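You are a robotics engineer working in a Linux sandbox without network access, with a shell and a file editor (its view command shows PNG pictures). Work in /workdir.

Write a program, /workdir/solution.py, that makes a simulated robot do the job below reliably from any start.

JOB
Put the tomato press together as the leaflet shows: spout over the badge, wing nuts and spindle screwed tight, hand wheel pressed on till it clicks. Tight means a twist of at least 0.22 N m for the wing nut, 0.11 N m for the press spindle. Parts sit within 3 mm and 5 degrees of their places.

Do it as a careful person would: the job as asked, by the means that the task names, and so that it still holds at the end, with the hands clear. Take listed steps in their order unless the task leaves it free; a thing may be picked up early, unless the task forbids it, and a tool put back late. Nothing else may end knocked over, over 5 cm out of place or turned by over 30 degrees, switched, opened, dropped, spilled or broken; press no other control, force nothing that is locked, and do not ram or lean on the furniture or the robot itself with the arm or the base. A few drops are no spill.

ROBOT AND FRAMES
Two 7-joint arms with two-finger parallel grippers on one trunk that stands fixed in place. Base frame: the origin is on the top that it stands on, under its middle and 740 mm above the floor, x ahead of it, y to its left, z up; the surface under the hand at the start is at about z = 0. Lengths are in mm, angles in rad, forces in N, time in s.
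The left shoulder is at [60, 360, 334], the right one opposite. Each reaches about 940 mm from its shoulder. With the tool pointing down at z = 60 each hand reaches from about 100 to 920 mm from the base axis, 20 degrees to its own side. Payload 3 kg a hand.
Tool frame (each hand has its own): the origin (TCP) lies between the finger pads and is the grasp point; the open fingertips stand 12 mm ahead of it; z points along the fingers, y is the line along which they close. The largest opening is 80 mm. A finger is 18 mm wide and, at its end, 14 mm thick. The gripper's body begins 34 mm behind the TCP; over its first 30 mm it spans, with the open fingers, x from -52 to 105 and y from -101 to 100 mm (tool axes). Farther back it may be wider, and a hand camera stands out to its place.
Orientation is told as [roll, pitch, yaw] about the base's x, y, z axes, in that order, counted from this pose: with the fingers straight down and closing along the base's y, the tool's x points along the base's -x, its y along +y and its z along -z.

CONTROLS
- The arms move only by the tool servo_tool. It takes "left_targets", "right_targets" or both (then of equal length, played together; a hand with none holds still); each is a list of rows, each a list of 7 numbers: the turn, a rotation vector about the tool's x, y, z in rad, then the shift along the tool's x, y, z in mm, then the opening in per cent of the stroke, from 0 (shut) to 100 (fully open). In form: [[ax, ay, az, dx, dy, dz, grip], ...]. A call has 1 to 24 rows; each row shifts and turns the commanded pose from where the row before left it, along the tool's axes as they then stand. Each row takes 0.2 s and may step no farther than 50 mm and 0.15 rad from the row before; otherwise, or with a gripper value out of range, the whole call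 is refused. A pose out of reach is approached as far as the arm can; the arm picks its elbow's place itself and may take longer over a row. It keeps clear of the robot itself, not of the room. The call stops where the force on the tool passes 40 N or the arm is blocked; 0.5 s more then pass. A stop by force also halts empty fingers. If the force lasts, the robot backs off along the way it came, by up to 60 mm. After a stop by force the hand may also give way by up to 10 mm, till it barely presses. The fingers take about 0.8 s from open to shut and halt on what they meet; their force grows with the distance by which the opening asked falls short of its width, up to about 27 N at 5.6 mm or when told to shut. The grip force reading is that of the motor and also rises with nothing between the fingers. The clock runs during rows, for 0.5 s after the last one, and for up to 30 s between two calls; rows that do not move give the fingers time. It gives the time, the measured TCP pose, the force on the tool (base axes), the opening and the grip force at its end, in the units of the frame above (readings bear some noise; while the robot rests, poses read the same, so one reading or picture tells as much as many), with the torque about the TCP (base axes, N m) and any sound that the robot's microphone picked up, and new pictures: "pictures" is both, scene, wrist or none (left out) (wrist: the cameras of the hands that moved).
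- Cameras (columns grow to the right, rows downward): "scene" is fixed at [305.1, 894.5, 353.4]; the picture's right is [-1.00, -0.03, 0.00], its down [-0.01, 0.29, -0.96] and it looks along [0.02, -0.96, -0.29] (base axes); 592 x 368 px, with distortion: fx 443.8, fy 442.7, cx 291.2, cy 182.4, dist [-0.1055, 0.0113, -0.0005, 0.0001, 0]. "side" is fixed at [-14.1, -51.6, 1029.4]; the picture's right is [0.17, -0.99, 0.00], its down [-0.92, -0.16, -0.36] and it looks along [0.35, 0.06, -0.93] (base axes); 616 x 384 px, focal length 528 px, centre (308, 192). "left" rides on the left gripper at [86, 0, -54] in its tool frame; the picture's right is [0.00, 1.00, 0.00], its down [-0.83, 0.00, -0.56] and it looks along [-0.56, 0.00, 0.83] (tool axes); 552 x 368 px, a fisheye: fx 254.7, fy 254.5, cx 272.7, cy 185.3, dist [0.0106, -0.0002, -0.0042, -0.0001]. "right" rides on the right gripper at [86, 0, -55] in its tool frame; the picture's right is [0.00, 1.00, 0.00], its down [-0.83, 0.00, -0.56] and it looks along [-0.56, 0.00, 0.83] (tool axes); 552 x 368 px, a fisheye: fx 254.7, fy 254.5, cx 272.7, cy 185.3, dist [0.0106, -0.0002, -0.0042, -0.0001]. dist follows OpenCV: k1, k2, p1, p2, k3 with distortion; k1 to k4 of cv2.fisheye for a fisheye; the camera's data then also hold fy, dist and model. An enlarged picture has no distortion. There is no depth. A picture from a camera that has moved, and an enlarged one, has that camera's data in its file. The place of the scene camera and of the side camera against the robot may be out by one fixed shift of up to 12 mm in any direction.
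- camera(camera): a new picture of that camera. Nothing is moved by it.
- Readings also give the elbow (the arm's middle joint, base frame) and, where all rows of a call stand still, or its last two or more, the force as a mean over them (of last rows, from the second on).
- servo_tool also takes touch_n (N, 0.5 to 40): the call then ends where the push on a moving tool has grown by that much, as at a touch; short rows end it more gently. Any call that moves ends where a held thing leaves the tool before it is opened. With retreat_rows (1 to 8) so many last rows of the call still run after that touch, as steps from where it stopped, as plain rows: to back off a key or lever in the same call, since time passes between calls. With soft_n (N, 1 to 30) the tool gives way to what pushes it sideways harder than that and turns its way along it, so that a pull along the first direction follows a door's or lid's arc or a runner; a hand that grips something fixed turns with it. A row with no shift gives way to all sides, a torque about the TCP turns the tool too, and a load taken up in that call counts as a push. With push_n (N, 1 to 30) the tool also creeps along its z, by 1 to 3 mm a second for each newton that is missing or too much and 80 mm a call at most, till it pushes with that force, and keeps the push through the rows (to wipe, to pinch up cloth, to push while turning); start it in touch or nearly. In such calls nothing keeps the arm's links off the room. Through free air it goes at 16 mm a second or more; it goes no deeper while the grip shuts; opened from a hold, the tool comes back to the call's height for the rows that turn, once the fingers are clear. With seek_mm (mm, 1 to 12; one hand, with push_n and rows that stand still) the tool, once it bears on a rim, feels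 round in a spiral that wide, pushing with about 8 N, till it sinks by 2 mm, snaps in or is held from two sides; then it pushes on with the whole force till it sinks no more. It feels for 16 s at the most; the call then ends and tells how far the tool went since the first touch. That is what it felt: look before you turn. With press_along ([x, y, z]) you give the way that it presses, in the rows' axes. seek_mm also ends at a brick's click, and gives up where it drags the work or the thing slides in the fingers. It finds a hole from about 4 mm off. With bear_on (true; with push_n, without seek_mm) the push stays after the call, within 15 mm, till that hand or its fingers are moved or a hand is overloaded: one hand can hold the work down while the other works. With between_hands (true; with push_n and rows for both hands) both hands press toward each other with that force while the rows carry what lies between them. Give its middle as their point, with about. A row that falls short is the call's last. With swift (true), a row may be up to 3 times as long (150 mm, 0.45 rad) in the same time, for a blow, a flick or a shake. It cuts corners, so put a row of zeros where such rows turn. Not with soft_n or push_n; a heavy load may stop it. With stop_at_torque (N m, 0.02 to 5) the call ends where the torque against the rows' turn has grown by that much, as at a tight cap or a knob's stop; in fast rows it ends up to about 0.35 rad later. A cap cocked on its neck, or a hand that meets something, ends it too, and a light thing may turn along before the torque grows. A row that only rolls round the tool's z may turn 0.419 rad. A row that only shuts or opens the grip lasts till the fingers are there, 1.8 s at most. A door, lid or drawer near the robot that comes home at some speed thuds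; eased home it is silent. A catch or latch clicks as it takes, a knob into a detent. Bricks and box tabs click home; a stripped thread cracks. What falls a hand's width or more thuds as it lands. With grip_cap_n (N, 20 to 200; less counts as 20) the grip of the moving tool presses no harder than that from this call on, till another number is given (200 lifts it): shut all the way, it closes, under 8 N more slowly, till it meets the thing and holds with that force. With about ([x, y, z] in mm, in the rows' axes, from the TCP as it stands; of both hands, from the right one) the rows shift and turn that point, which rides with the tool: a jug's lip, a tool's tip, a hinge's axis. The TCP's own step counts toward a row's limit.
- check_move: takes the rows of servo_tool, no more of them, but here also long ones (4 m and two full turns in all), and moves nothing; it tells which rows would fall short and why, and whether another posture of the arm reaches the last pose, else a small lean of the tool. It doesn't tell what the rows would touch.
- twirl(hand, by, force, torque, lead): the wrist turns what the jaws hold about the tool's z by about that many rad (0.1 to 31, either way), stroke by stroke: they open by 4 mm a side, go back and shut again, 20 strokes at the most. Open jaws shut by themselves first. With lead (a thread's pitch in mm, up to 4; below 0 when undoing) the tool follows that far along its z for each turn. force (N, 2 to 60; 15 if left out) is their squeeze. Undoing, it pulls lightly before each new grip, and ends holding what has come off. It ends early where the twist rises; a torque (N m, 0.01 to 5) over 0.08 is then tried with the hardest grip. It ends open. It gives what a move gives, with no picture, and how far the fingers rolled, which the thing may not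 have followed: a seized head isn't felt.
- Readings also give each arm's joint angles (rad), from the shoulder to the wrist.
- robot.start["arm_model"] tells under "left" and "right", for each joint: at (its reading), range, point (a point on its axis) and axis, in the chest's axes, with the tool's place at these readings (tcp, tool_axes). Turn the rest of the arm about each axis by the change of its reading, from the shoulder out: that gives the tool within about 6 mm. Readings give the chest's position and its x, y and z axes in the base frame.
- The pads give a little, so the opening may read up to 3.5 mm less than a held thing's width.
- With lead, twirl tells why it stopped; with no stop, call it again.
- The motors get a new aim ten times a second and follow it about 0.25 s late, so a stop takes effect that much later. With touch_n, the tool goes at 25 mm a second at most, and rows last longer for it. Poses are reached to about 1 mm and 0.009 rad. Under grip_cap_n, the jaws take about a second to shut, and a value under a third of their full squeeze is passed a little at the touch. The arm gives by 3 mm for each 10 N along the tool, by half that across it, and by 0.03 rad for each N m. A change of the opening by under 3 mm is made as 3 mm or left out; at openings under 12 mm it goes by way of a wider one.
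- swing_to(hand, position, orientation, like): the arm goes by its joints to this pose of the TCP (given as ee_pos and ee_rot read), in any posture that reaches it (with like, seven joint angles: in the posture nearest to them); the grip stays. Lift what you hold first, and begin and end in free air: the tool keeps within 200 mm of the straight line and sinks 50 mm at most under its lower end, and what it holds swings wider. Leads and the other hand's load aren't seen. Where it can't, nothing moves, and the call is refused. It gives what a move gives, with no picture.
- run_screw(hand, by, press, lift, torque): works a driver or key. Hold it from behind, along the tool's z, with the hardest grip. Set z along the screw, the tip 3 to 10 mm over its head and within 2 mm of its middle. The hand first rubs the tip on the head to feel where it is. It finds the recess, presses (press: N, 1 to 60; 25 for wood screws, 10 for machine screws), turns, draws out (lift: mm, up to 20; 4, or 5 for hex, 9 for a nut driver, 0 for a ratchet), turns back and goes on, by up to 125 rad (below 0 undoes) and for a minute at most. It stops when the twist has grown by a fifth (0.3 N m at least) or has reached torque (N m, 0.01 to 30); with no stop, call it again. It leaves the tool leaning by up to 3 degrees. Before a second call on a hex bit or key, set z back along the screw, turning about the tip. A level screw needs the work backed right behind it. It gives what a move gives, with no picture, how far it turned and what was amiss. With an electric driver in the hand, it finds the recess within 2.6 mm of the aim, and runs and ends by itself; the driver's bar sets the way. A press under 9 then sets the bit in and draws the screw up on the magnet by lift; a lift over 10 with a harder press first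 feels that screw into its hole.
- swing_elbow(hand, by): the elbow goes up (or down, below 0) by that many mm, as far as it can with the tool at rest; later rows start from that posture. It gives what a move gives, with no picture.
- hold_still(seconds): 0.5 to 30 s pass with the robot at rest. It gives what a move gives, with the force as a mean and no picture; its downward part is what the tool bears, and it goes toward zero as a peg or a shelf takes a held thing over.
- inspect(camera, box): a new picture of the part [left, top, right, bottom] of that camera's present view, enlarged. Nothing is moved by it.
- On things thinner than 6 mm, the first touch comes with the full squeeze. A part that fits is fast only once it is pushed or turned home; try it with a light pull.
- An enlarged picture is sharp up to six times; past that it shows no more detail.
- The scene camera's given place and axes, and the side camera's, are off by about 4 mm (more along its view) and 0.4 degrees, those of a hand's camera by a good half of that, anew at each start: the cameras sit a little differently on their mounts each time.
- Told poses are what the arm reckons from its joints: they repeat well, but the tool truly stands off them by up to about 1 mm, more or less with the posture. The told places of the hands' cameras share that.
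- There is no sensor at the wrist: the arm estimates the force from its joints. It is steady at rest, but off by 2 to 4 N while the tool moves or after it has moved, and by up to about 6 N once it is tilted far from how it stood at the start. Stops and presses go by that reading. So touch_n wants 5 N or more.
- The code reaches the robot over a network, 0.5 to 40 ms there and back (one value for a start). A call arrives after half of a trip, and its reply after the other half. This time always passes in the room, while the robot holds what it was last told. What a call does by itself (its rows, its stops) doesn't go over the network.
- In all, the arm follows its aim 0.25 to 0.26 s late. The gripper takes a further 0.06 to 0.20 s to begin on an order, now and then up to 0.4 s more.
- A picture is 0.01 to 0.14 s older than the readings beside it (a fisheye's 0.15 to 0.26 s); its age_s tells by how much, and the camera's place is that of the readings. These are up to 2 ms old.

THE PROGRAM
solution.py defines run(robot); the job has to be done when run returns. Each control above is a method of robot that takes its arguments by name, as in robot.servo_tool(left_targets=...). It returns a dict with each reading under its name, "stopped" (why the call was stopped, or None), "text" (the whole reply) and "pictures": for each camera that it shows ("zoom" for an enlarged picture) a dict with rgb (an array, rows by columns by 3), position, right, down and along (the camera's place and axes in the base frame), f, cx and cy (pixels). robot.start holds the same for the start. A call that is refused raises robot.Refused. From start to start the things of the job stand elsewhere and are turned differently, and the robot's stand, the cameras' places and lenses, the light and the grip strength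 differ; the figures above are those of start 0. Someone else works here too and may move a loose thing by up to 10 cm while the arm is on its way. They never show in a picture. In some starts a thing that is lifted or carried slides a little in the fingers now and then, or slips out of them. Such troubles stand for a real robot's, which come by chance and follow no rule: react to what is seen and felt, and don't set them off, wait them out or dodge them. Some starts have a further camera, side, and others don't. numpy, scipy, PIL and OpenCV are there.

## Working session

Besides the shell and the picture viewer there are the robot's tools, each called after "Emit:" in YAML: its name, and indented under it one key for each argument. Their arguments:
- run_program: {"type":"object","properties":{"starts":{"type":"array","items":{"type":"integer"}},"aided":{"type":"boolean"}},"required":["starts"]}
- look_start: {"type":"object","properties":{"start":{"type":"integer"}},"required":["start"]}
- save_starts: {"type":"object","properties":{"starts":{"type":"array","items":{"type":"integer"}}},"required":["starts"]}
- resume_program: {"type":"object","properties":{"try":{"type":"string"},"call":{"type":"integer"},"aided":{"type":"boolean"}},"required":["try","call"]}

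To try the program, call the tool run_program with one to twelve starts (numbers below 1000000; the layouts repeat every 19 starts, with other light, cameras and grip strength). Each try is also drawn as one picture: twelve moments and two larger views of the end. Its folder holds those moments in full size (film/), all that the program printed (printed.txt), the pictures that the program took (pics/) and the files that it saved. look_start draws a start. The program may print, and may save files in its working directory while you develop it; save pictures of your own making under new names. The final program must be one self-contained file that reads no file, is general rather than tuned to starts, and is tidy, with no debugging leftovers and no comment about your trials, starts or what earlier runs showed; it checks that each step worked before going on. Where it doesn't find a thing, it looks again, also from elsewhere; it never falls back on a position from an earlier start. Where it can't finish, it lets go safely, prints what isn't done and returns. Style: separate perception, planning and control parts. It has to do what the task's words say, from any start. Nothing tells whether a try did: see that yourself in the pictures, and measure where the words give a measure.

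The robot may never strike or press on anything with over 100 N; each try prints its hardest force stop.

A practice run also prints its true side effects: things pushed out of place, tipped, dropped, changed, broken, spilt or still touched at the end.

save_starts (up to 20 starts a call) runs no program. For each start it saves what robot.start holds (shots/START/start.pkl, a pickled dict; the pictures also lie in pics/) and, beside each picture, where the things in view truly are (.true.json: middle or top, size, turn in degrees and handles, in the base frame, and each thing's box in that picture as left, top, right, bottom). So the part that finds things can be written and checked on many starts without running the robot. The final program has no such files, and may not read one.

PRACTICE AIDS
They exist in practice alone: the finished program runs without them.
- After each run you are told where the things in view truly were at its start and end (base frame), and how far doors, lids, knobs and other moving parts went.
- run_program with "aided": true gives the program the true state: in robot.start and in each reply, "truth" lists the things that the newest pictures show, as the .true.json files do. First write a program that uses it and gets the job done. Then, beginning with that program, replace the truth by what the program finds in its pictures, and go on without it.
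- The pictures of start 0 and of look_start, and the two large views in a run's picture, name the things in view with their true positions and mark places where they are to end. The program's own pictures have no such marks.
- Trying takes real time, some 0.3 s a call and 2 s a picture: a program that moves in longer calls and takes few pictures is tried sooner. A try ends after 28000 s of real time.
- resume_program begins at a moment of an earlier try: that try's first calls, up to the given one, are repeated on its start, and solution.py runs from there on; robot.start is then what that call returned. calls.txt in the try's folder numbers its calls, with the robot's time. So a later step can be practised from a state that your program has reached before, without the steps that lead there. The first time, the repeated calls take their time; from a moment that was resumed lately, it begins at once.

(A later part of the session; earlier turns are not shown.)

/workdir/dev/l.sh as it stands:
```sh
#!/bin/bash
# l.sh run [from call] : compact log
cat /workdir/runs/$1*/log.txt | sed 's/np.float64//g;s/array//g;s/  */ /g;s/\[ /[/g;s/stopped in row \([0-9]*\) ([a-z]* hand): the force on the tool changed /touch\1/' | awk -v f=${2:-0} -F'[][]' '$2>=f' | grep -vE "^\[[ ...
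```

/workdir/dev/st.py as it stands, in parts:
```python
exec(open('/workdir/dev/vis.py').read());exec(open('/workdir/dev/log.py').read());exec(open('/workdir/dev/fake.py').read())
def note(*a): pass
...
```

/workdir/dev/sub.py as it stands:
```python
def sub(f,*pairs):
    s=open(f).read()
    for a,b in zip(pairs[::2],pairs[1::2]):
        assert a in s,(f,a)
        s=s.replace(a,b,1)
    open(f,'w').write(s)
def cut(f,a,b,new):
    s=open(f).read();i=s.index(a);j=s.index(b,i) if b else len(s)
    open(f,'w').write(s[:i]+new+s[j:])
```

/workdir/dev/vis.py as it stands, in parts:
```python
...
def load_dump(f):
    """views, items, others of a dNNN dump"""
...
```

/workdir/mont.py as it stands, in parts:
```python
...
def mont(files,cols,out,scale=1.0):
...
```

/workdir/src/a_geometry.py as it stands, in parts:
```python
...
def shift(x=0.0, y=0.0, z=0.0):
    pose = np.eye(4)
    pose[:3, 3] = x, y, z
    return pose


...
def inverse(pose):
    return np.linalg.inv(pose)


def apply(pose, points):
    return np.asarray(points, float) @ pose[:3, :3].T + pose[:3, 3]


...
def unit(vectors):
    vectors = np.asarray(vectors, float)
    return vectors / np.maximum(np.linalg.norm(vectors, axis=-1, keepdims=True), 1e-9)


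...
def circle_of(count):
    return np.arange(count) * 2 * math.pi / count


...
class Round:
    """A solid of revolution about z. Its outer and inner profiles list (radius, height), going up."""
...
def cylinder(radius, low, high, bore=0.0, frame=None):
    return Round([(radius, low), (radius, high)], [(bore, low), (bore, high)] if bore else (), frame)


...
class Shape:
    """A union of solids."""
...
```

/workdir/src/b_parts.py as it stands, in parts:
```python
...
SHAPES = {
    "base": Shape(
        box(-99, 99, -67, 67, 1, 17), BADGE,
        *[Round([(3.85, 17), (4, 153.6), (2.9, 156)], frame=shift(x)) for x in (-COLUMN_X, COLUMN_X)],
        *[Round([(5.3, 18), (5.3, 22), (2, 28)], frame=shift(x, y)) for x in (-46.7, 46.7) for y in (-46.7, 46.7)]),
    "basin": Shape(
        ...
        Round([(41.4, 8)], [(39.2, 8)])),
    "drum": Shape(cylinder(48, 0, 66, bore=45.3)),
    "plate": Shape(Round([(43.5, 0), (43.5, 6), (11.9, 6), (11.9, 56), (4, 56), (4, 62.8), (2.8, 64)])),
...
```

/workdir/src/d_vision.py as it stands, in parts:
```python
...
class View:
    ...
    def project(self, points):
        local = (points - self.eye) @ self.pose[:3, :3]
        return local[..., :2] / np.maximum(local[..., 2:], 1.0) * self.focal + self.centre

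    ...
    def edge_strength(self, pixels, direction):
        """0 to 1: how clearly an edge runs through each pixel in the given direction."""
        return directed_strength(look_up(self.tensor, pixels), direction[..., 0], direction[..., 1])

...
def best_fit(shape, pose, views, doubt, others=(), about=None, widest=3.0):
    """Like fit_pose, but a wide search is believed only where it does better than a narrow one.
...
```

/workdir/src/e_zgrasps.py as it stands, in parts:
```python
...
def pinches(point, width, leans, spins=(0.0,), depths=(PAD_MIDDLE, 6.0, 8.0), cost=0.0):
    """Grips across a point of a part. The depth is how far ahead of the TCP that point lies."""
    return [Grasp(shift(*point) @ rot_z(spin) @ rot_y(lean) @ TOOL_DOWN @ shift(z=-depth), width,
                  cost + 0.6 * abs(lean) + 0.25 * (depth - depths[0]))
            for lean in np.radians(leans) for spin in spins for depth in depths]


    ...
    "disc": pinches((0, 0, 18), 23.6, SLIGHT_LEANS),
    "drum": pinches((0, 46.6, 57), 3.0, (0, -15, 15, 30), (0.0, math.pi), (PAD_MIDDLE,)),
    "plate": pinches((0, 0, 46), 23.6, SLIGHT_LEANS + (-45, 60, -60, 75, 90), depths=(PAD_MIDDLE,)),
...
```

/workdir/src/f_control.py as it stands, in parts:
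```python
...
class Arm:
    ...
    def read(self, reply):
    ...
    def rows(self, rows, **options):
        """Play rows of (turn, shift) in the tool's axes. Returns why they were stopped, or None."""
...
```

View /tmp/m.png

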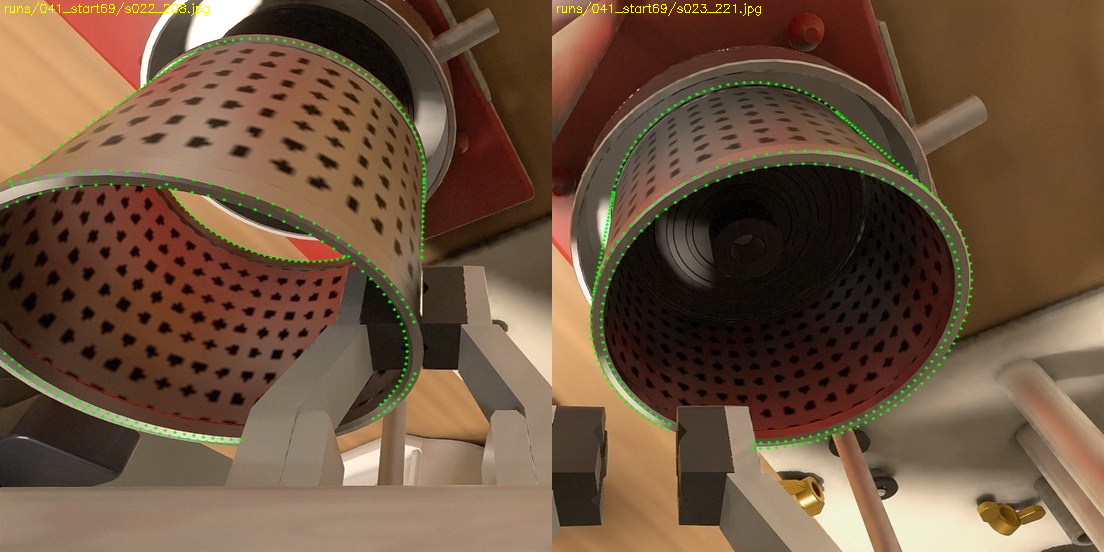

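```bash
cd /workdir && cat > dev/q6.py <<'EOF'
exec(open('/workdir/dev/vis.py').read())
from scipy.ndimage import maximum_filter
def prof(pose,views,rs,zs):
    a=circle_of(72);P=np.stack(np.broadcast_arrays(rs[None,:,None]*np.cos(a),rs[None,:,None]*np.sin(a),zs[:,None,None]),-1);T=np.c_[-np.sin(a),np.cos(a),0*a]
    W=apply(pose,P);acc=0
    for v in views:
        u=v.project(W);d=unit(v.project(W+.2*T@pose[:3,:3].T)-u);acc=acc+(v.edge_strength(u,d)**2).mean(-1)
    return acc/len(views)
rs=np.arange(41,52,.15);rows=[[],[]]
for f in sys.argv[1:]:
    V,I,O=load_dump(glob.glob('runs/'+f)[0]);pose=I[0][1];out=[]
    for k,zs in enumerate((np.arange(71,59,-.15),np.arange(7,-5,-.15))):
        acc=prof(pose,V,rs,zs)
        pk=np.argwhere((acc==maximum_filter(acc,9))&(acc>.55*acc.max()))
        out+=[(round(float(rs[j]),1),round(float(zs[i]),1),round(float(acc[i,j]),2)) for i,j in pk]
        rows[k].append(cv2.cvtColor((np.clip(acc/acc.max(),0,1)**1.5*255).astype(np.uint8),cv2.COLOR_GRAY2BGR))
    print(f,len(V),out)
mont.mont(rows[0]+rows[1],len(rows[0]),'/tmp/m2.png',2.5)
EOF
python3 dev/q6.py 041_start69/d017*drum* 041_start69/d023*drum* 041_start69/d019*drum* 041_start69/d022*drum* 041_start74/d019*drum* 041_start74/d025*drum*
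```

```text
041_start69/d017*drum* 2 [(45.3, 66.2, 0.49), (47.4, 65.9, 0.57), (44.4, 64.8, 0.49), (45.8, 63.5, 0.4), (48.0, 62.1, 0.38), (41.7, 7.0, 0.35), (47.7, 6.2, 0.38), (43.4, 5.2, 0.36), (44.7, 3.5, 0.4), (43.5, 2.2, 0.44), (46.4, 1.6, 0.49), (44.3, 1.4, 0.44), (45.9, -1.3, 0.54)]
041_start69/d023*drum* 2 [(45.6, 66.2, 0.51), (47.6, 66.0, 0.63), (44.7, 64.8, 0.67), (48.6, 63.5, 0.44), (47.0, 62.9, 0.5), (48.3, 62.0, 0.47), (45.9, 61.1, 0.39), (48.5, 4.6, 0.28), (45.3, 2.9, 0.16), (48.2, 2.8, 0.27), (47.9, 1.6, 0.27), (47.4, 0.1, 0.28), (47.0, -3.8, 0.23), (41.0, -4.9, 0.18), (50.4, -4.9, 0.16)]
041_start69/d019*drum* 1 [(46.2, 67.1, 0.43), (48.0, 66.0, 0.4), (45.3, 65.9, 0.52), (47.1, 64.8, 0.44), (49.1, 64.1, 0.3), (43.2, 63.6, 0.32), (44.7, 62.4, 0.34), (43.7, 6.4, 0.33), (41.9, 6.2, 0.34), (49.1, 5.6, 0.38), (42.9, 5.2, 0.34), (44.1, 4.1, 0.35), (41.7, 3.2, 0.34), (48.0, 2.5, 0.47), (43.1, 2.0, 0.34), (49.5, 1.0, 0.47), (44.3, 0.8, 0.34), (47.7, 0.7, 0.44), (49.2, -0.5, 0.47), (46.5, -0.8, 0.44), (48.6, -2.8, 0.45)]
041_start69/d022*drum* 1 [(43.2, 68.3, 0.27), (44.7, 68.0, 0.28), (46.5, 67.4, 0.49), (48.6, 66.5, 0.47), (45.3, 65.7, 0.47), (46.8, 64.7, 0.44), (48.9, 63.9, 0.28), (44.9, 62.9, 0.33), (48.8, 6.4, 0.32), (46.2, 4.1, 0.3), (41.3, 3.5, 0.34), (47.9, 2.6, 0.41), (42.9, 1.9, 0.35), (49.5, 1.1, 0.48), (44.3, 0.8, 0.35), (48.8, -0.4, 0.44), (46.4, -1.0, 0.42), (48.3, -2.5, 0.54)]
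041_start74/d019*drum* 2 [(45.6, 65.9, 0.5), (47.7, 65.4, 0.55), (44.6, 64.8, 0.58), (47.0, 63.0, 0.43), (46.1, 60.9, 0.32), (42.2, 6.5, 0.27), (47.7, 6.2, 0.25), (43.2, 2.9, 0.42), (46.8, 2.9, 0.3), (43.8, 2.0, 0.41), (46.5, 1.3, 0.31), (44.4, 1.0, 0.41), (46.1, -1.4, 0.46)]
041_start74/d025*drum* 2 [(45.6, 67.5, 0.52), (45.5, 65.9, 0.57), (47.7, 65.3, 0.68), (44.6, 64.7, 0.72), (46.7, 62.1, 0.51), (47.7, 61.1, 0.49), (48.0, 7.0, 0.23), (42.8, 6.8, 0.21), (44.6, 6.2, 0.21), (44.1, 4.6, 0.18), (48.0, 4.0, 0.25), (46.4, 3.7, 0.29), (46.5, 1.7, 0.28), (47.9, 1.4, 0.29), (47.9, 0.4, 0.3), (46.2, -4.9, 0.2)]
```

```bash
cd /workdir && cat > dev/q7.py <<'EOF'
exec(open('/workdir/dev/vis.py').read())
models={'old':SHAPES['drum'],
'a':Shape(Round([(47.8,0.2),(47.8,65.8)],[(45.6,0),(44.6,1.1),(44.6,64.9),(45.6,66)])),
'b':Shape(Round([(47.5,0),(48,.5),(48,65.5),(47.5,66)],[(45.6,0),(44.6,1.1),(44.6,64.9),(45.6,66)]))}
for run,c,dz in (('041_start69',208,-1.84),('041_start69',253,1.69),('041_start69',309,-1.87),('041_start72',309,-2.1),('041_start58',237,-1.5),('041_start74',253,.58),('039_start76',None,-3),('039_start50',None,-2.4)):
    fs=sorted(glob.glob(f'runs/{run}/d*_{c}_drum.pkl' if c else f'runs/{run}/d*_drum.pkl'))
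    V,I,O=load_dump(fs[0] if c else fs[2]);pose=I[0][1];s=f'{run} dz {dz} '
    for n,m in models.items():
        about=apply(inverse(pose),(0,0,4))
        fits=[best_fit(m,shift(x,0,z)@pose,V,(0.012,0.04,0.03,1.5,1,2.5),about=about) for x,z in((0,0),(1,-2),(0,2))]
        p,sup=max(fits,key=lambda f:f[1]);s+=f' | {n} {(p-pose)[:3,3].round(1)} {sup:.2f}'
    print(s)
EOF
python3 dev/q7.py
```

```text
041_start69 dz -1.84  | old [ 1.   0.4 -0.6] 0.79 | a [ 1.7  0.9 -1.5] 0.82 | b [ 1.6  0.9 -1.4] 0.80
041_start69 dz 1.69  | old [ 0.2  0.4 -0.3] 0.80 | a [ 1.9  1.2 -1.7] 0.81 | b [ 1.8  1.3 -1.7] 0.78
041_start69 dz -1.87  | old [ 0.4  0.5 -0.5] 0.79 | a [ 2.4  1.4 -2.1] 0.80 | b [ 2.2  1.4 -2.1] 0.78
041_start72 dz -2.1  | old [-0.2  0.1  0.2] 0.75 | a [ 1.8 -0.8 -1.6] 0.77 | b [ 1.8 -0.8 -1.6] 0.74
041_start58 dz -1.5  | old [ 1.3  0.6 -1.1] 0.73 | a [ 1.8  0.8 -1.4] 0.75 | b [ 1.8  0.8 -1.4] 0.74
041_start74 dz 0.58  | old [-0.2  0.3  0.4] 0.65 | a [ 0.2 -0.   0.1] 0.68 | b [0.1 0.1 0.2] 0.67
039_start76 dz -3  | old [ 0.4 -0.4 -0.5] 0.76 | a [-0.  -0.3 -1.9] 0.72 | b [-0.1 -0.2 -1.9] 0.72
039_start50 dz -2.4  | old [-1.5  0.3  1.2] 0.69 | a [ 0.4 -0.3 -0.3] 0.68 | b [ 0.4 -0.5 -0.3] 0.68
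```

```bash
cd /workdir && cp -r src bak/src_06 && python3 - <<'EOF'
exec(open('dev/sub.py').read())
sub('src/b_parts.py','Shape(cylinder(48, 0, 66, bore=45.3))','Shape(Round([(47.8, 0.2), (47.8, 65.8)], [(45.6, 0), (44.6, 1.1), (44.6, 64.9), (45.6, 66)]))')
sub('src/e_zgrasps.py','pinches((0, 46.6, 57), 3.0','pinches((0, 46.3, 57), 3.2')
EOF
for k in basin disc plate; do echo $k; python3 dev/bias.py $k | grep -E "^(038|039|041)" | cut -c1-125; done
```

```text
basin
038_start46 108 err tool [ 9.2 -8.2] dz 0.41 grip 9.1 [-0.29, 0.29, 0.42] [0.0, -0.01, -0.0] 0.653
038_start48 112 err tool [ 6.1 -9.4] dz 0.1 grip 9.1 [-0.17, 0.76, 0.97] [-0.01, -0.0, -0.0] 0.659
038_start55 105 err tool [ 6.4 10.1] dz 0.07 grip 9.3 [0.15, 0.95, 0.57] [-0.0, 0.01, -0.01] 0.65
038_start57 101 err tool [  5.7 -10.8] dz -0.39 grip 9.1 [0.06, -0.67, 0.89] [-0.0, 0.0, -0.0] 0.699
039_start50 119 err tool [ 6.5 -9.9] dz -0.61 grip 9.3 [1.2, 0.9, 1.05] [-0.0, 0.0, 0.0] 0.703
039_start53 115 err tool [10.6  7.4] dz -0.26 grip 9.2 [0.26, 0.13, 0.96] [-0.0, -0.0, 0.0] 0.683
039_start65 113 err tool [10.4 -8.5] dz 0.16 grip 9.4 [-0.17, -0.49, 0.39] [-0.0, 0.0, -0.01] 0.654
039_start76 156 err tool [10.2  7.9] dz -0.49 grip 9.4 [0.12, 0.04, 1.34] [-0.0, -0.01, 0.0] 0.665
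041_start58 111 err tool [ 6.7 10.4] dz -0.25 grip 9.5 [-0.03, 0.23, 0.87] [-0.0, -0.0, 0.0] 0.652
041_start69 116 err tool [  7.3 -10.7] dz -0.28 grip 9.2 [0.11, 0.54, 0.94] [0.01, 0.01, -0.01] 0.716
041_start72 115 err tool [ 5.4 11.1] dz -1.32 grip 9.4 [0.3, 0.14, 1.75] [0.0, 0.01, 0.01] 0.675
041_start74 112 err tool [8.9 7.9] dz -0.05 grip 9.4 [0.04, -0.29, 0.61] [-0.01, 0.0, 0.0] 0.652
disc
038_start46 163 err tool [ 0.3 -0. ] dz -0.68 grip 21.7 [-0.29, -0.23, 0.85] [0.01, 0.0, 0.01] 0.791
038_start48 164 err tool [ 293.  -142.2] dz -1.47 grip 22.0 [0.43, 1.05, 0.99] [-0.0, -0.01, -0.0] 0.688
038_start48 216 err tool [ 0.1 -0. ] dz -0.88 grip 22.4 [-0.05, 0.76, 1.09] [-0.0, 0.0, 0.0] 0.613
038_start55 163 err tool [0.3 0.2] dz -0.65 grip 22.3 [-0.84, 0.34, 0.4] [-0.01, 0.0, -0.0] 0.788
038_start57 146 err tool [  35.5 -351. ] dz -0.31 grip 22.9 [0.02, -0.9, 0.25] [0.0, -0.01, 0.0] 0.747
038_start57 243 err tool [0.6 0.5] dz -0.14 grip 21.6 [0.04, -1.66, 0.32] [0.01, 0.0, 0.0] 0.719
039_start50 168 err tool [-0.4 -0.3] dz -0.42 grip 21.7 [-0.57, 0.09, 0.39] [-0.0, 0.0, -0.0] 0.817
039_start53 161 err tool [ 123.7 -371.5] dz -0.62 grip 21.7 [-0.07, -0.9, 0.3] [0.0, -0.0, 0.0] 0.664
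039_start53 205 err tool [ 0.2 -0.7] dz -0.1 grip 21.8 [-0.28, -0.27, 0.11] [-0.0, -0.0, 0.0] 0.616
039_start65 169 err tool [-0.   0.1] dz -1.01 grip 22.1 [-0.8, -0.27, 0.47] [0.0, 0.0, 0.0] 0.788
039_start76 203 err tool [  32.9 -351.9] dz -0.45 grip 22.9 [0.07, -0.94, 0.28] [0.0, -0.01, -0.0] 0.714
039_start76 242 err tool [-0.4 -0.4] dz -0.4 grip 21.8 [0.04, 0.05, 0.74] [0.0, -0.0, 0.0] 0.673
041_start58 163 err tool [ -73.4 -347.1] dz -0.72 grip 23.2 [0.02, 0.02, 0.14] [-0.0, -0.01, 0.0] 0.719
041_start58 205 err tool [ 0.4 -0.2] dz -0.07 grip 22.4 [0.03, 0.3, 0.45] [0.0, 0.0, -0.0] 0.702
041_start69 174 err tool [ 0.1 -0. ] dz -0.61 grip 22.8 [-0.94, -0.26, 0.63] [0.0, 0.0, -0.0] 0.807
041_start72 165 err tool [ 122.4 -373.6] dz -1.02 grip 22.3 [0.24, 0.19, 0.58] [0.0, -0.01, -0.0] 0.722
041_start72 210 err tool [ 0.3 -0.3] dz -0.18 grip 22.0 [1.01, -0.27, 0.73] [0.0, 0.05, -0.0] 0.665
041_start74 223 err tool [ 0.1 -0.5] dz -0.66 grip 23.1 [-0.82, 0.19, 0.58] [-0.0, 0.0, 0.0] 0.792
plate
038_start46 280 err tool [ 0.1 -0. ] dz 0.17 grip 23.6 [-2.1, -0.1, 0.3] [-0.0, 0.0, 0.0] 0.736
038_start48 325 err tool [0.  0.3] dz 0.79 grip 23.6 [-0.02, -1.49, 0.7] [0.0, 0.0, -0.0] 0.716
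038_start55 272 err tool [ 0.2 -0.8] dz -0.3 grip 23.6 [-0.05, -0.5, 0.62] [-0.0, -0.0, -0.0] 0.707
038_start57 405 err tool [ 0.1 -0.4] dz -0.09 grip 23.4 [0.11, -0.32, 0.89] [-0.0, 0.0, -0.0] 0.761
039_start50 294 err tool [-0.8  0.7] dz 0.54 grip 23.8 [-0.54, 1.09, 0.48] [-0.01, 0.0, 0.0] 0.625
039_start53 319 err tool [ 0.4 -0.1] dz -0.79 grip 23.5 [-0.19, -1.29, 0.29] [0.0, 0.0, 0.0] 0.738
039_start65 280 err tool [ 0.3 -0.2] dz -0.44 grip 23.6 [2.25, 0.9, 0.7] [-0.0, 0.0, 0.0] 0.739
039_start76 351 err tool [ 0.2 -0.4] dz -0.35 grip 23.4 [-0.5, -1.44, 0.38] [0.01, -0.0, 0.0] 0.72
041_start58 315 err tool [-1.2  0.3] dz -0.29 grip 23.5 [-0.13, -0.88, 0.24] [0.0, -0.0, 0.0] 0.79
041_start69 424 err tool [ 2.2 -0.5] dz -0.95 grip 23.8 [0.16, 0.98, 1.06] [0.0, 0.01, 0.0] 0.783
041_start69 474 err tool [0.5 1.1] dz -0.14 grip 23.8 [-0.11, 0.87, 0.6] [0.01, 0.01, -0.0] 0.787
041_start72 432 err tool [0.4 0.1] dz -0.57 grip 23.8 [-0.07, -0.81, 0.56] [0.0, 0.0, -0.0] 0.696
041_start74 339 err tool [-1.  -0.3] dz -0.12 grip 23.4 [0.14, 1.53, 1.12] [-0.01, 0.0, 0.0] 0.752
```

```bash
cd /workdir && for r in 041_start74:640:washer 041_start58:383:sleeve 041_start74:363:button 041_start74:130:disc; do IFS=: read run c k <<< "$r"; echo "== $r"; W=140 dev/l.sh $run $((c-12)) | awk -F'[][]' -v c=$c '$2<=c+3' | sed 's/\.000//g' | tail -14; awk -v c=$c '$1>=c-3 && $1<=c' runs/$run/moves.txt | sed 's/  */ /g' | cut -c1-210; done
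```

```text
== 041_start74:640:washer
[628] TRUTH washer 405 -108 103 0 20
[629] TRUTH washer 497 -66 157 0 20
[630] TRUTH washer 435 67 169 0 10
[631] TRUTH washer 327 193 191 0 0
[632] TRUTH washer 328 273 191 0 0
[635] TRUTH washer 328 189 190 0 1
[637] press [324.16 113.44 0.00] 1.529 moved [-0.37 2.28] 0.508 [-0.1, -0.5] [-0.6, -0.4] [-0.9, -0.6] [0.1, 0.4]
[637] support base [324.34 112.11 -0.53] moved [0.17 -1.33 -0.53] 0.798
[639] grip washer 19.600 [0.32 1.41 3.98] [0.00 -0.04 0.00] 0.805
[639] ===== washer right held 2.332 20.600 0.272 [327.57 195.37 144.00] 0 20.600 32.600 0
[640] TRUTH washer 378 181 37 0 79
[640] TROUBLE the washer slipped out of the fingers
[641] TRUTH washer 367 203 20 0 0
640 swing r 0 [327.60 193.90 202.30] [-0.01 -0.01 2.22] [ 0.71 0.38 0.44 1.96 -0.21 0.84 -0.96] [1.40 1.20 0.40] 0.0 stopped (right hand): the held thing left the tool; the commanded pose ['heard: thud']
== 041_start58:383:sleeve
[374] examine sleeve [360.42 -98.74 62.43] 0 moved [0.25 -0.28 -0.57] 0.813
[375] settle 0 [-0.28 -0.26 0.10] 0.006
[376] down False [0.18 0.26 0.20] [2.40 -0.50 1.30]
[377] TRUTH column sleeve 360 -99 63 0 0
[377] shut 19.300 [2.30 -0.10 1.40]
[378] TRUTH column sleeve 360 -100 75 0 0
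[379] TRUTH column sleeve 359 -100 128 0 0
[380] TRUTH column sleeve 360 -100 128 0 0
[381] grip sleeve 19.300 [-0.06 0.25 -0.24] [0.00 0.01 0.00] 0.699
[382] TRUTH column sleeve 360 -100 237 0 0
[383] REPLY ['heard: thud']
[383] TRUTH column sleeve 322 -5 33 0 63
[383] TROUBLE the sleeve slipped out of the fingers
382 servo r 3 [360.70 -99.20 290.10] [ 0.00 -0.00 -0.15] [ 0.38 -0.43 0.33 2.61 0.16 0.95 0.74] [-0.30 2.90 -1.20] 19.3 
383 swing r 0 [299.00 -16.30 289.40] [-0.02 -0.01 0.23] [ 0.50 -0.37 0.46 2.54 0.17 0.95 0.60] [2.20 0.80 0.40] 0.0 stopped (right hand): the held thing left the tool; the commanded pose ['heard: thud']
== 041_start74:363:button
[355] examine button [249.95 -245.56 15.17] 0 moved [-1.03 -0.78 0.27] 0.791
[356] settle 0 [-0.32 0.21 -1.00] 0.003
[357] down False [0.12 -0.91 -0.30] [-0.50 0.70 0.70]
[358] TRUTH thrust button 251 -246 15 0 0
[358] TRUTH wing nut 295 -163 16 172 90
[358] TRUTH press spindle 367 -149 20 -134 90
[358] shut 22.800 [-0.60 0.70 0.70]
[359] TRUTH thrust button 252 -246 27 0 0
[360] TRUTH thrust button 252 -246 60 0 0
[361] TRUTH thrust button 252 -246 59 0 0
[362] grip button 22.800 [0.01 -0.12 0.02] [0.00 -0.01 -0.00] 0.771
[363] REPLY ['heard: thud']
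[363] TRUTH thrust button 251 -241 15 0 0
[363] TROUBLE the button slipped out of the fingers
360 servo l 2 [ 249.90 -245.90 66.30] [ 0.00 0.00 -2.98] [ 0.96 0.68 0.32 1.86 -0.33 0.65 -1.51] [-1.60 0.60 -2.70] 22.8 
363 servo l 4 [ 250.50 -245.10 194.90] [ 0.00 0.00 -2.98] [ 0.89 0.44 0.41 1.87 -0.23 0.87 -1.57] [-1.30 0.20 0.50] 0.0 stopped in row 4 (left hand): the held thing left the tool; the comman ['heard: thud']
== 041_start74:130:disc
[124] examine disc [256.53 465.35 18.05] 0 moved [0.05 1.16 -0.80] 0.761
[125] settle 0 [0.01 0.51 0.26] 0.006
[126] down False [0.49 -0.21 0.24] [-0.70 1.40 2.70]
[127] shut 22.400 [-0.60 1.50 2.90]
[128] TRUTH draining disc 256 465 31 0 0
[129] TRUTH draining disc 256 464 19 0 0
[129] TROUBLE the left hand was stopped on its way
[130] TROUBLE the disc slipped out of the fingers
127 servo l 6 [261.90 468.00 31.60] [0.01 0.78 0.54] [-0.21 0.33 -0.25 2.68 0.13 0.93 -0.08] [-0.60 1.50 2.90] 22.4 
128 servo l 4 [261.20 467.90 43.40] [0.01 0.78 0.54] [-0.21 0.28 -0.26 2.69 0.12 0.96 -0.07] [-1.00 0.40 -1.90] 22.4 {'touch_n': 15.0} 
129 servo l 2 [261.60 468.20 76.70] [0.01 0.78 0.54] [-0.20 0.16 -0.28 2.72 0.07 1.06 -0.03] [-2.60 1.60 0.80] 12.2 stopped in row 2 (left hand): the held thing left the tool; the comman 
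130 servo l 4 [261.20 467.70 207.10] [0.01 0.78 0.54] [-0.22 -0.26 -0.29 2.70 -0.04 1.47 0.08] [-0.90 0.60 -0.30] 0.0 
```

```bash
cd /workdir && head -3 runs/041_start74/calls.txt | cut -c1-200; cat > dev/slips.py <<'EOF'
import glob,re,sys,numpy as np
num=lambda s:[float(x) for x in re.findall(r'-?\d+\.?\d*',s)]
for d in sorted(glob.glob('runs/0[3-9]*_start*')):
    try: L=open(d+'/log.txt').read().split('\n');M={int(l.split()[0]):l for l in open(d+'/moves.txt')}
    except: continue
    picks=0;out=[];last=0;pr=None
    for i,l in enumerate(L):
        m=re.match(r'\[(\d+)\] +(\w+) (.*)',l)
        if not m: continue
        c,w,rest=int(m[1]),m[2],m[3]
        if w=='shut': last=c;picks+=1
        if w=='press': pr=np.array(num(rest)[:2])
        if w=='TROUBLE' and 'slipped' in rest:
            P=np.array([num(M[k])[2:5] for k in range(last,c+1) if k in M])
            out.append('   %s calls %d path %.0f from-pick %.0f to-press %.0f z %.0f'%(rest.split()[1],c-last,np.linalg.norm(np.diff(P,axis=0),axis=1).sum(),np.linalg.norm((P[-1]-P[0])[:2]),np.linalg.norm(P[-1,:2]-pr) if pr is not None else -1,P[-1,2]))
    print(d[5:],'picks',picks,*['\n'+o for o in out])
EOF
python3 dev/slips.py
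```

```text
1 1.6 s servo_tool
2 2.9 s servo_tool
3 3.9 s hold_still
030_start23 picks 1
031_start23 picks 1
032_start23 picks 0
033_start23 picks 4
034_start23 picks 18 
   disc calls 2 path 46 from-pick 0 to-press 360 z 76 
   sleeve calls 2 path 63 from-pick 0 to-press 170 z 178 
   nut calls 7 path 422 from-pick 221 to-press 84 z 222
035_start23 picks 33
036_start23 picks 4
037_start38 picks 11
037_start39 picks 15 
   nut calls 7 path 357 from-pick 137 to-press 63 z 171
037_start41 picks 9
037_start43 picks 14 
   basin calls 2 path 44 from-pick 1 to-press -1 z 71
038_start46 picks 26
038_start48 picks 28
038_start55 picks 9
038_start57 picks 16 
   disc calls 6 path 234 from-pick 51 to-press 302 z 234 
   drum calls 5 path 175 from-pick 1 to-press 184 z 243
039_start50 picks 29 
   nut calls 2 path 50 from-pick 1 to-press 82 z 210 
   nut calls 3 path 60 from-pick 2 to-press 79 z 217 
   nut calls 3 path 45 from-pick 3 to-press 79 z 204 
   nut calls 2 path 49 from-pick 1 to-press 82 z 209 
   nut calls 3 path 429 from-pick 347 to-press 274 z 356 
   nut calls 2 path 47 from-pick 2 to-press 82 z 208
039_start53 picks 5
039_start65 picks 20 
   wheel calls 3 path 196 from-pick 1 to-press 421 z 222
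039_start76 picks 33 
   crossbar calls 2 path 45 from-pick 1 to-press 261 z 67 
   nut calls 3 path 44 from-pick 0 to-press 341 z 65 
   nut calls 5 path 120 from-pick 44 to-press 248 z 120
041_start58 picks 8 
   sleeve calls 6 path 278 from-pick 103 to-press 87 z 289
041_start69 picks 26
041_start72 picks 25 
   drum calls 5 path 176 from-pick 1 to-press 200 z 244 
   spindle calls 189 path 15035 from-pick 409 to-press 153 z 358
041_start74 picks 12 
   disc calls 3 path 176 from-pick 1 to-press 361 z 207 
   button calls 5 path 173 from-pick 1 to-press 363 z 195 
   washer calls 17 path 770 from-pick 285 to-press 81 z 202
```

```bash
cd /workdir && W=170 dev/l.sh 041_start58 383 | sed 's/\.000//g' | grep -v TRUTH | head -60; W=170 dev/l.sh 041_start58 383 | grep "TRUTH column" | tail -3; ls runs/041_start58 | grep -E "^s0(4[4-9]|5)" | tr '\n' ' '
```

```text
[383] REPLY ['heard: thud']
[383] TROUBLE the sleeve slipped out of the fingers
[413] sleeve [((0.75), ([361.00, -153.00, 63.00]), 0), ((0.42), ([525.00, -125.00, 55.00]), 0), ((0.41), ([441.00, -209.00, 19.00]), 107)]
[413] spindle [((0.6), ([321.00, -232.00, 19.00]), 88), ((0.26), ([275.00, 513.00, 5.00]), 101)]
[413] ===== sleeve right [525.45 -124.76 55.00] 0.256 20 1.245 [163.48 78.51 18.00] 0 32 32 0
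[426] examine sleeve [532.67 -130.92 58.46] 0 moved [7.22 -6.17 3.46] 0.179
[426] TROUBLE the sleeve is not where it was
[456] sleeve [((0.75), ([361.00, -153.00, 63.00]), 0), ((0.4), ([441.00, -209.00, 20.00]), 107), ((0.17), ([325.00, 13.00, 73.00]), 0)]
[456] ===== sleeve right [361.41 -152.86 63.00] 0.256 20 1.742 [163.47 78.61 18.00] 0 32 32 0
[469] examine sleeve [360.66 -153.64 63.00] 0 moved [-0.75 -0.78 -0.00] 0.794
[471] settle 1 [-0.24 -0.33 0.30] 0.002
[472] down False [0.44 0.33 -0.80] [1.60 1.30 1.00]
[473] shut 18.200 [1.40 1.50 0.90]
[477] grip sleeve 18.200 [0.03 -0.79 0.94] [-0.01 -0.00 0.00] 0.777
[487] press [239.73 50.73 0.00] 2.796 moved [-1.08 -0.63] 0.773 [-0.4, -0.6] [-1.5, -1.9] [0.0, -0.1] [1.7, -0.5]
[487] support base [239.65 50.66 -0.44] moved [-0.08 -0.07 -0.44] 0.774
[489] grip sleeve 18.200 [0.17 0.89 4.13] [0.00 -0.00 -0.00] 0.806
[489] ===== sleeve right held 0.292 19.200 0.220 [162.59 78.54 18.00] 0 19.200 31.200 0
[499] press [239.43 51.88 0.00] 2.803 moved [-0.30 1.16] 0.846 [-0.5, -0.2] [-2.3, -1.7] [-0.8, 0.8] [0.9, -0.2]
[499] support base [239.38 51.97 -0.20] moved [-0.06 0.09 -0.20] 0.829
[501] grip sleeve 18.200 [0.11 -0.93 2.57] [-0.00 -0.00 0.00] 0.753
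[503] settle 1 [0.33 0.01 -0.03] 0.004
[507] inserted [0.67 -0.61 0.53] [1.80 1.90 -0.70] [-0.37 0.05 0.09]
[508] open 31.400 [1.60 1.90 -0.50]
[520] press [240.33 52.22 -0.00] 2.811 moved [0.90 0.33] 0.679 [-1.2, 0.5] [-2.3, -1.5] [-1.1, 1.4] [1.0, -0.1]
[520] examine sleeve [163.15 78.76 72.59] 0 moved [1.15 -0.68 -0.21] 0.765
[520] CHECK sleeve [-0.47 0.12 -0.41] -1.099 -0.405
[532] examine sleeve [450.52 -235.30 11.44] 1.522 moved [9.84 -26.26 -8.15] 0.504
[532] TROUBLE no way was found to take the sleeve to its place
[574] examine sleeve [451.39 -244.73 5.80] 1.666 moved [3.02 -13.78 -1.55] 0.529
[574] TROUBLE no way was found to take the sleeve to its place
[617] examine sleeve [453.24 -230.16 17.74] 1.883 moved [1.50 11.94 15.61] 0.529
[617] ===== sleeve right [453.24 -230.16 17.74] 75 20 3.062 [318.04 24.04 18.00] 0 32 32 0
[628] examine sleeve [451.20 -211.82 12.93] 1.381 moved [-2.03 18.35 -4.80] 0.579
[628] replan [-3.70 20.11 -6.82] 0.132
[628] TROUBLE no way was found to take the sleeve to its place
[670] examine sleeve [452.38 -227.59 8.26] 1.323 moved [1.76 -18.02 4.98] 0.550
[670] TROUBLE no way was found to take the sleeve to its place
[713] examine sleeve [452.54 -210.24 18.15] 1.274 moved [1.44 21.13 15.33] 0.587
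[713] ===== sleeve right [452.54 -210.24 18.15] 90 20 4.233 [318.03 24.19 18.00] 0 32 32 0
[726] examine sleeve [449.92 -185.12 6.34] 1.527 moved [-2.62 25.12 -11.81] 0.634
[726] replan [-4.97 28.51 -15.38] 0.260
[726] TROUBLE no way was found to take the sleeve to its place
[757] sleeve [((0.56), ([450.00, -183.00, 3.00]), 89), ((0.4), ([441.00, -210.00, 19.00]), 107)]
[769] examine sleeve [451.45 -181.86 63.24] 0 moved [1.27 0.86 60.03] 0.427
[769] TROUBLE the sleeve is not where it was
[802] sleeve [((0.56), ([450.00, -182.00, 3.00]), 89), ((0.41), ([441.00, -210.00, 19.00]), 107)]
[813] examine sleeve [449.89 -173.40 11.38] 1.563 moved [-0.27 8.99 8.09] 0.374
[813] TROUBLE the sleeve is not where it was
[844] sleeve [((0.59), ([448.00, -202.00, 7.00]), 89), ((0.55), ([448.00, -181.00, 6.00]), 90)]
[854] examine sleeve [453.49 -214.99 17.53] 1.862 moved [5.72 -12.55 10.24] 0.540
[854] ===== sleeve right [453.49 -214.99 17.53] 50 20 4.118 [317.59 23.56 18.00] 0 42 32 0
[869] examine sleeve [450.95 -231.99 4.32] 1.574 moved [-2.54 -17.00 -13.21] 0.675
[869] replan [-6.38 -20.55 -18.20] 0.302
[869] TROUBLE no way was found to take the sleeve to its place
[911] examine sleeve [450.81 -260.97 3.93] 1.335 moved [-0.57 -29.10 2.05] 0.612
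[911] TROUBLE no way was found to take the sleeve to its place
[954] examine sleeve [450.27 -243.49 18.37] 1.309 moved [-1.81 26.48 16.10] 0.732
[954] ===== sleeve right [450.27 -243.49 18.37] 75 20 3.708 [318.06 24.10 18.00] 0 32 32 0
[966] examine sleeve [450.48 -213.71 5.62] 1.612 moved [0.21 29.78 -12.75] 0.704
[506] TRUTH column sleeve 163.000 78.000 77.000 0 0
[507] TRUTH column sleeve 163.000 78.000 73.000 0 0
[508] TRUTH column sleeve 163.000 77.000 73.000 0 0
s044_359.jpg s045_374.jpg s046_374.jpg s047_381.jpg s048_426.jpg s049_426.jpg s050_469.jpg s051_469.jpg s052_477.jpg s053_487.jpg s054_487.jpg s055_489.jpg s056_499.jpg s057_499.jpg s058_501.jpg s059_520.jpg 
```

```bash
cd /workdir && sed -n 1,200p src/e_bsearch.py
```

```text
# ======================================================================================
# Perception II: finding things on the table
# ======================================================================================

class Look(NamedTuple):
    """How a kind of thing appears: its colour, and how it may lie (tilts about its x axis, in degrees)."""

    tint: str
    tilts: tuple = (0,)
    round: bool = True
    mark: Shape = None      # a small piece of it that tells how it is turned
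    turns: int = 1          # in how many ways it looks the same apart from that


LOOKS = {
    "leaflet": Look("grey", round=False),
    "drying board": Look("grey", round=False),
    "peg board": Look("grey", round=False, mark=Shape(SPINDLE_TUBE), turns=2),
    "base": Look("red", round=False, mark=Shape(BADGE), turns=2),
    "crossbar": Look("red", (0, 13, 26, 90), round=False),
    "basin": Look("grey", mark=Shape(SPOUT), turns=120),
    "drum": Look("grey", (0, 90)),
    "plate": Look("red", (0, 122)),
    "disc": Look("grey"),
    "wheel": Look("grey", (0, 22, 43, 180)),
    "sleeve": Look("grey", (0, 90)),
    "washer": Look("grey"),
    "spindle": Look("grey", (90, 78)),
    "button": Look("brass", (0, 30, 90, 180)),
    "nut": Look("brass", (0, 85, 125, 180), round=False),
}
SURE, PLAUSIBLE = 0.56, 0.36    # likenesses
TABLE_AREA = np.array([[90.0, -620.0], [680.0, 660.0]])


def grid_over(area, step):
    axes = [np.arange(low, high, step) for low, high in zip(*area)]
    return np.stack(np.meshgrid(*axes, [0.0], indexing="ij"), -1).reshape(-1, 3)


def wood_chroma(views):
    """The colour of the table top, which fills most of these pictures."""
    ground = grid_over([(100, -480), (520, 560)], 10.0)
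    chroma = np.concatenate([look_up(view.chroma, view.project(ground[view.shows(ground)])) for view in views])
    return np.median(chroma[chroma[:, 0] > np.percentile(chroma[:, 0], 45)], axis=0)


def facing_points(shape, pose, view, others):
    """Points of the shape's surface that the view shows, apart from those on its outline."""
    points = apply(pose, shape.surface(round(float(min(shape.reach / 7, 3 * np.ptp([shape.low, shape.high], axis=0).min())), 1)))
    points = points[view.shows(points)]
    points = points[hidden_by(shape, pose, points + 30 * unit(points - view.eye), view.eye)]
    for blocker in [*view.blockers, *others]:
        points = points[~hidden_by(*blocker, points, view.eye)]
    return points


def tint_share(tint, shape, pose, views, others=()):
    values = [view.tint(tint, facing_points(shape, pose, view, others)) for view in views]
    return np.concatenate(values + [[0.0]]).mean()


def badge_contrast(pose, views):
    """How much the base's side differs, at both ends of where the badge would be, from the side beyond them."""
    lines = [(-69.0, 15.0), (-71.0, 15.0), (-70.0, 12.0), (-70.0, 8.0), (-67.5, 15.0)]
    points = apply(pose, [[[[(end * (start + x), y, z) for x in range(0, 12, 2)] for start in (22, 40)]
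                           for end in (-1, 1)] for y, z in lines])
    contrasts = [0.0, 0.0]
    for view in views:
        if view.shows(points).all():
            colours = np.log(look_up(view.rgb, view.project(points)).mean(3) + 8)
            steps = colours[:, :, 0] - colours[:, :, 1]
            contrasts.append(math.sqrt(max((steps[:, 0] * steps[:, 1]).sum(1).max(), 0)))
    return np.mean(sorted(contrasts)[-2:])


def turned_by_mark(body, views, others, farthest):
    """The body's pose, turned about its axis so that its mark (spout, badge or tube) is where it shows."""
    look = LOOKS[body.kind]

    def merit(pose):
        if body.kind == "base":
            return badge_contrast(pose, views)
        blockers = [(body.shape, pose), *others]
        return (confirmed_edges(look.mark, pose, views, blockers, 2.0 if look.turns == 2 else 1.0) - 0.3).sum()

    angles = sorted(wrap(circle_of(look.turns)), key=abs)
    return max((body.pose @ rot_z(a) for a in angles if abs(a) <= farthest), key=merit)


def lying_poses(kind, tilt):
    """The poses in which a thing lies on the ground with this tilt, its middle over the origin."""
    shape = SHAPES[kind]
    pose = rot_x(math.radians(tilt)) @ shift(*-shape.middle)
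    pose = moved(pose, -apply(pose, shape.surface(6.0))[:, 2].min() * UP)
    return [pose] if LOOKS[kind].round and tilt % 180 == 0 else [rot_z(yaw) @ pose for yaw in circle_of(32)]


def likely_places(kind, views, places):
    """Those of the places around which the pictures have the colour of this kind of thing."""
    size = np.sort(SHAPES[kind].high - SHAPES[kind].low)
    around = [(0, 0, 0)] + [(math.cos(a), math.sin(a), 0) for a in circle_of(6)]
    points = places[:, None] + (0.3 if size[1] > 80 else 0.2) * size[1] * np.array(around) + min(size[0] / 2, 12) * UP
    total, count = np.zeros(len(places)), np.zeros(len(places))
    for view in views:
        shown = view.shows(points[:, 0], 8)
        total[shown] += view.tint(LOOKS[kind].tint, points[shown]).mean(1)
        count[shown] += 1
    return places[(count > 1) & (total > (0.3 if size[1] < 80 else 0.45) * count)]


@functools.lru_cache(maxsize=None)
def outline_from(kind, direction, distance):
    """A few points, and their tangents, of the edges that are seen from a place in the thing's frame."""
    shape = SHAPES[kind]
    eye = shape.middle + distance * unit(direction)
    points, tangents = shape.edges(eye, shape.reach / 6)
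    seen = np.flatnonzero(~hidden_by(shape, np.eye(4), points, eye))
    seen = seen[::len(seen) // 90 + 1]
    return points[seen], tangents[seen]


def outline_scores(kind, pose, places, view, maps, scale):
    """How well a thing's edges, shifted to each place, meet those of the picture: (sums, counts)."""
    middle = places.mean(0)
    sight = apply(inverse(pose), view.eye - middle) - SHAPES[kind].middle
    points, tangents = outline_from(kind, tuple(np.round(4 * unit(sight))), 450.0)
    points, tangents = apply(pose, points), tangents @ pose[:3, :3].T
    direction = view.project(middle + points + 0.2 * tangents) - view.project(middle + points)
    layers = np.round(np.arctan2(direction[:, 1], direction[:, 0]) / (math.pi / 8)).astype(np.int32) % 8
    offsets, points = ((p @ view.pose[:3, :3]).T.astype(np.float32) for p in (places - view.eye, points))
    x, y, z = offsets[:, :, None] + points[:, None]
    zoom = np.float32(view.focal * scale) / np.maximum(z, 1)
    columns, rows = ((v * zoom + np.float32(c * scale + 0.5)).astype(np.int32) for v, c in zip((x, y), view.centre))
    inside = (columns > 0) & (rows > 0) & (columns < maps.shape[2]) & (rows < maps.shape[1])
    values = maps.take((layers * maps.shape[1] + rows) * maps.shape[2] + columns, mode="clip")
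    return (values * inside).sum(1), inside.sum(1) + 0.15 * len(layers)


def peaks_of(scores, places, apart):
    first = np.argmax(scores)
    far = np.flatnonzero(np.linalg.norm(places - places[first], axis=1) > apart)
    return [first, far[np.argmax(scores[far])]] if len(far) else [first]


class Match(NamedTuple):
    body: Body
    likeness: float     # 0 to 1: the share of its edges and colour that the pictures confirm
    merit: float        # for comparing it with other readings of the same pictures


class Search:
    """Looks for one kind of thing in a set of pictures."""

    def __init__(self, kind, views, scene, area=TABLE_AREA, carried=(), without=()):
        """carried: shapes, and their poses, that stand on the thing; without: bodies of the scene to leave out of account."""
        self.kind, self.shape, self.views, self.scene, self.area = kind, SHAPES[kind], views, scene, area
        self.tolerance = float(np.clip(self.shape.reach / 11, 1.5, 12.0))
        self.known = scene.bodies(without)
        self.blockers, self.carried, self.maps = scene.blockers(without), carried, {}
        self.least_colour = 0.2

    def tiles(self):
        """The places that are worth trying, in groups that are seen from much the same direction."""
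        places = grid_over(self.area, 1.4 * self.tolerance)
        if self.kind in GRASPS:
            places = self.scene.resting_places(places)
        for body in self.scene.others:
            places = places[~body.covers(places)]
        places = likely_places(self.kind, self.views, places)
        cells = places // max(120.0, 2 * self.shape.reach)
        tiles = np.unique(cells, axis=0, return_inverse=True)[1].ravel()
        return [places[tiles == k] for k in np.unique(tiles)]

    def rough_poses(self, tilt, count, near=()):
        """The likeliest poses with this tilt, anywhere or near the given points."""
        found = []
        for tile in self.tiles:
            if len(near):
                tile = tile[np.linalg.norm(tile[:, None, :2] - np.array(near)[:, :2], axis=-1).min(1) < 25]
            seeing = [view for view in self.views if view.shows(tile).sum() > 0.05 * len(tile)]
            for view in set(seeing) - set(self.maps):
                self.maps[view] = view.edge_maps(self.tolerance / view.pixel_size(tile[0]))
            for pose in lying_poses(self.kind, tilt) if seeing else ():
                sums, counts = sum(np.array(outline_scores(self.kind, pose, tile, v, *self.maps[v])) for v in seeing)
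                found += [(sums[k] / counts[k], moved(pose, tile[k])) for k in peaks_of(sums / counts, tile, self.shape.reach)]
        kept = []
        for _, pose in sorted(found, key=lambda item: -item[0]):
            rivals = [p for p in kept if np.linalg.norm(apply(p - pose, self.shape.middle)) < self.shape.reach]
            if len(kept) < count and len(rivals) < 2 and all(np.abs(p - pose)[:3, :3].max() > 0.6 for p in rivals):
                kept.append(pose)
        return kept

    def surroundings(self, pose):
        middle = apply(pose, self.shape.middle)
        return ([view for view in self.views if view.shows(middle, -0.6 * self.shape.reach / view.pixel_size(middle))],
                [b for b in self.blockers if np.linalg.norm(apply(b[1], b[0].middle) - middle) < 250]
```

```bash
cd /workdir && ls runs/041_start58/pics | wc -l; ls runs/041_start58/pics | awk -F_ '$1>=384 && $1<=413' | grep png | tr '\n' ' '; ls runs/041_start58/pics | head -5; ls runs/041_start58/film | tr '\n' ' '
```

```text
548
385_zoom.png 396_zoom.png 400_zoom.png 410_zoom.png 000_left.json
000_left.png
000_right.json
000_right.png
000_scene.json
00_0s.png 01_35s.png 02_113s.png 03_159s.png 04_227s.png 05_350s.png 06_480s.png 07_733s.png 08_857s.png 09_1003s.png 10_1239s.png 11_1438s.png 
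```

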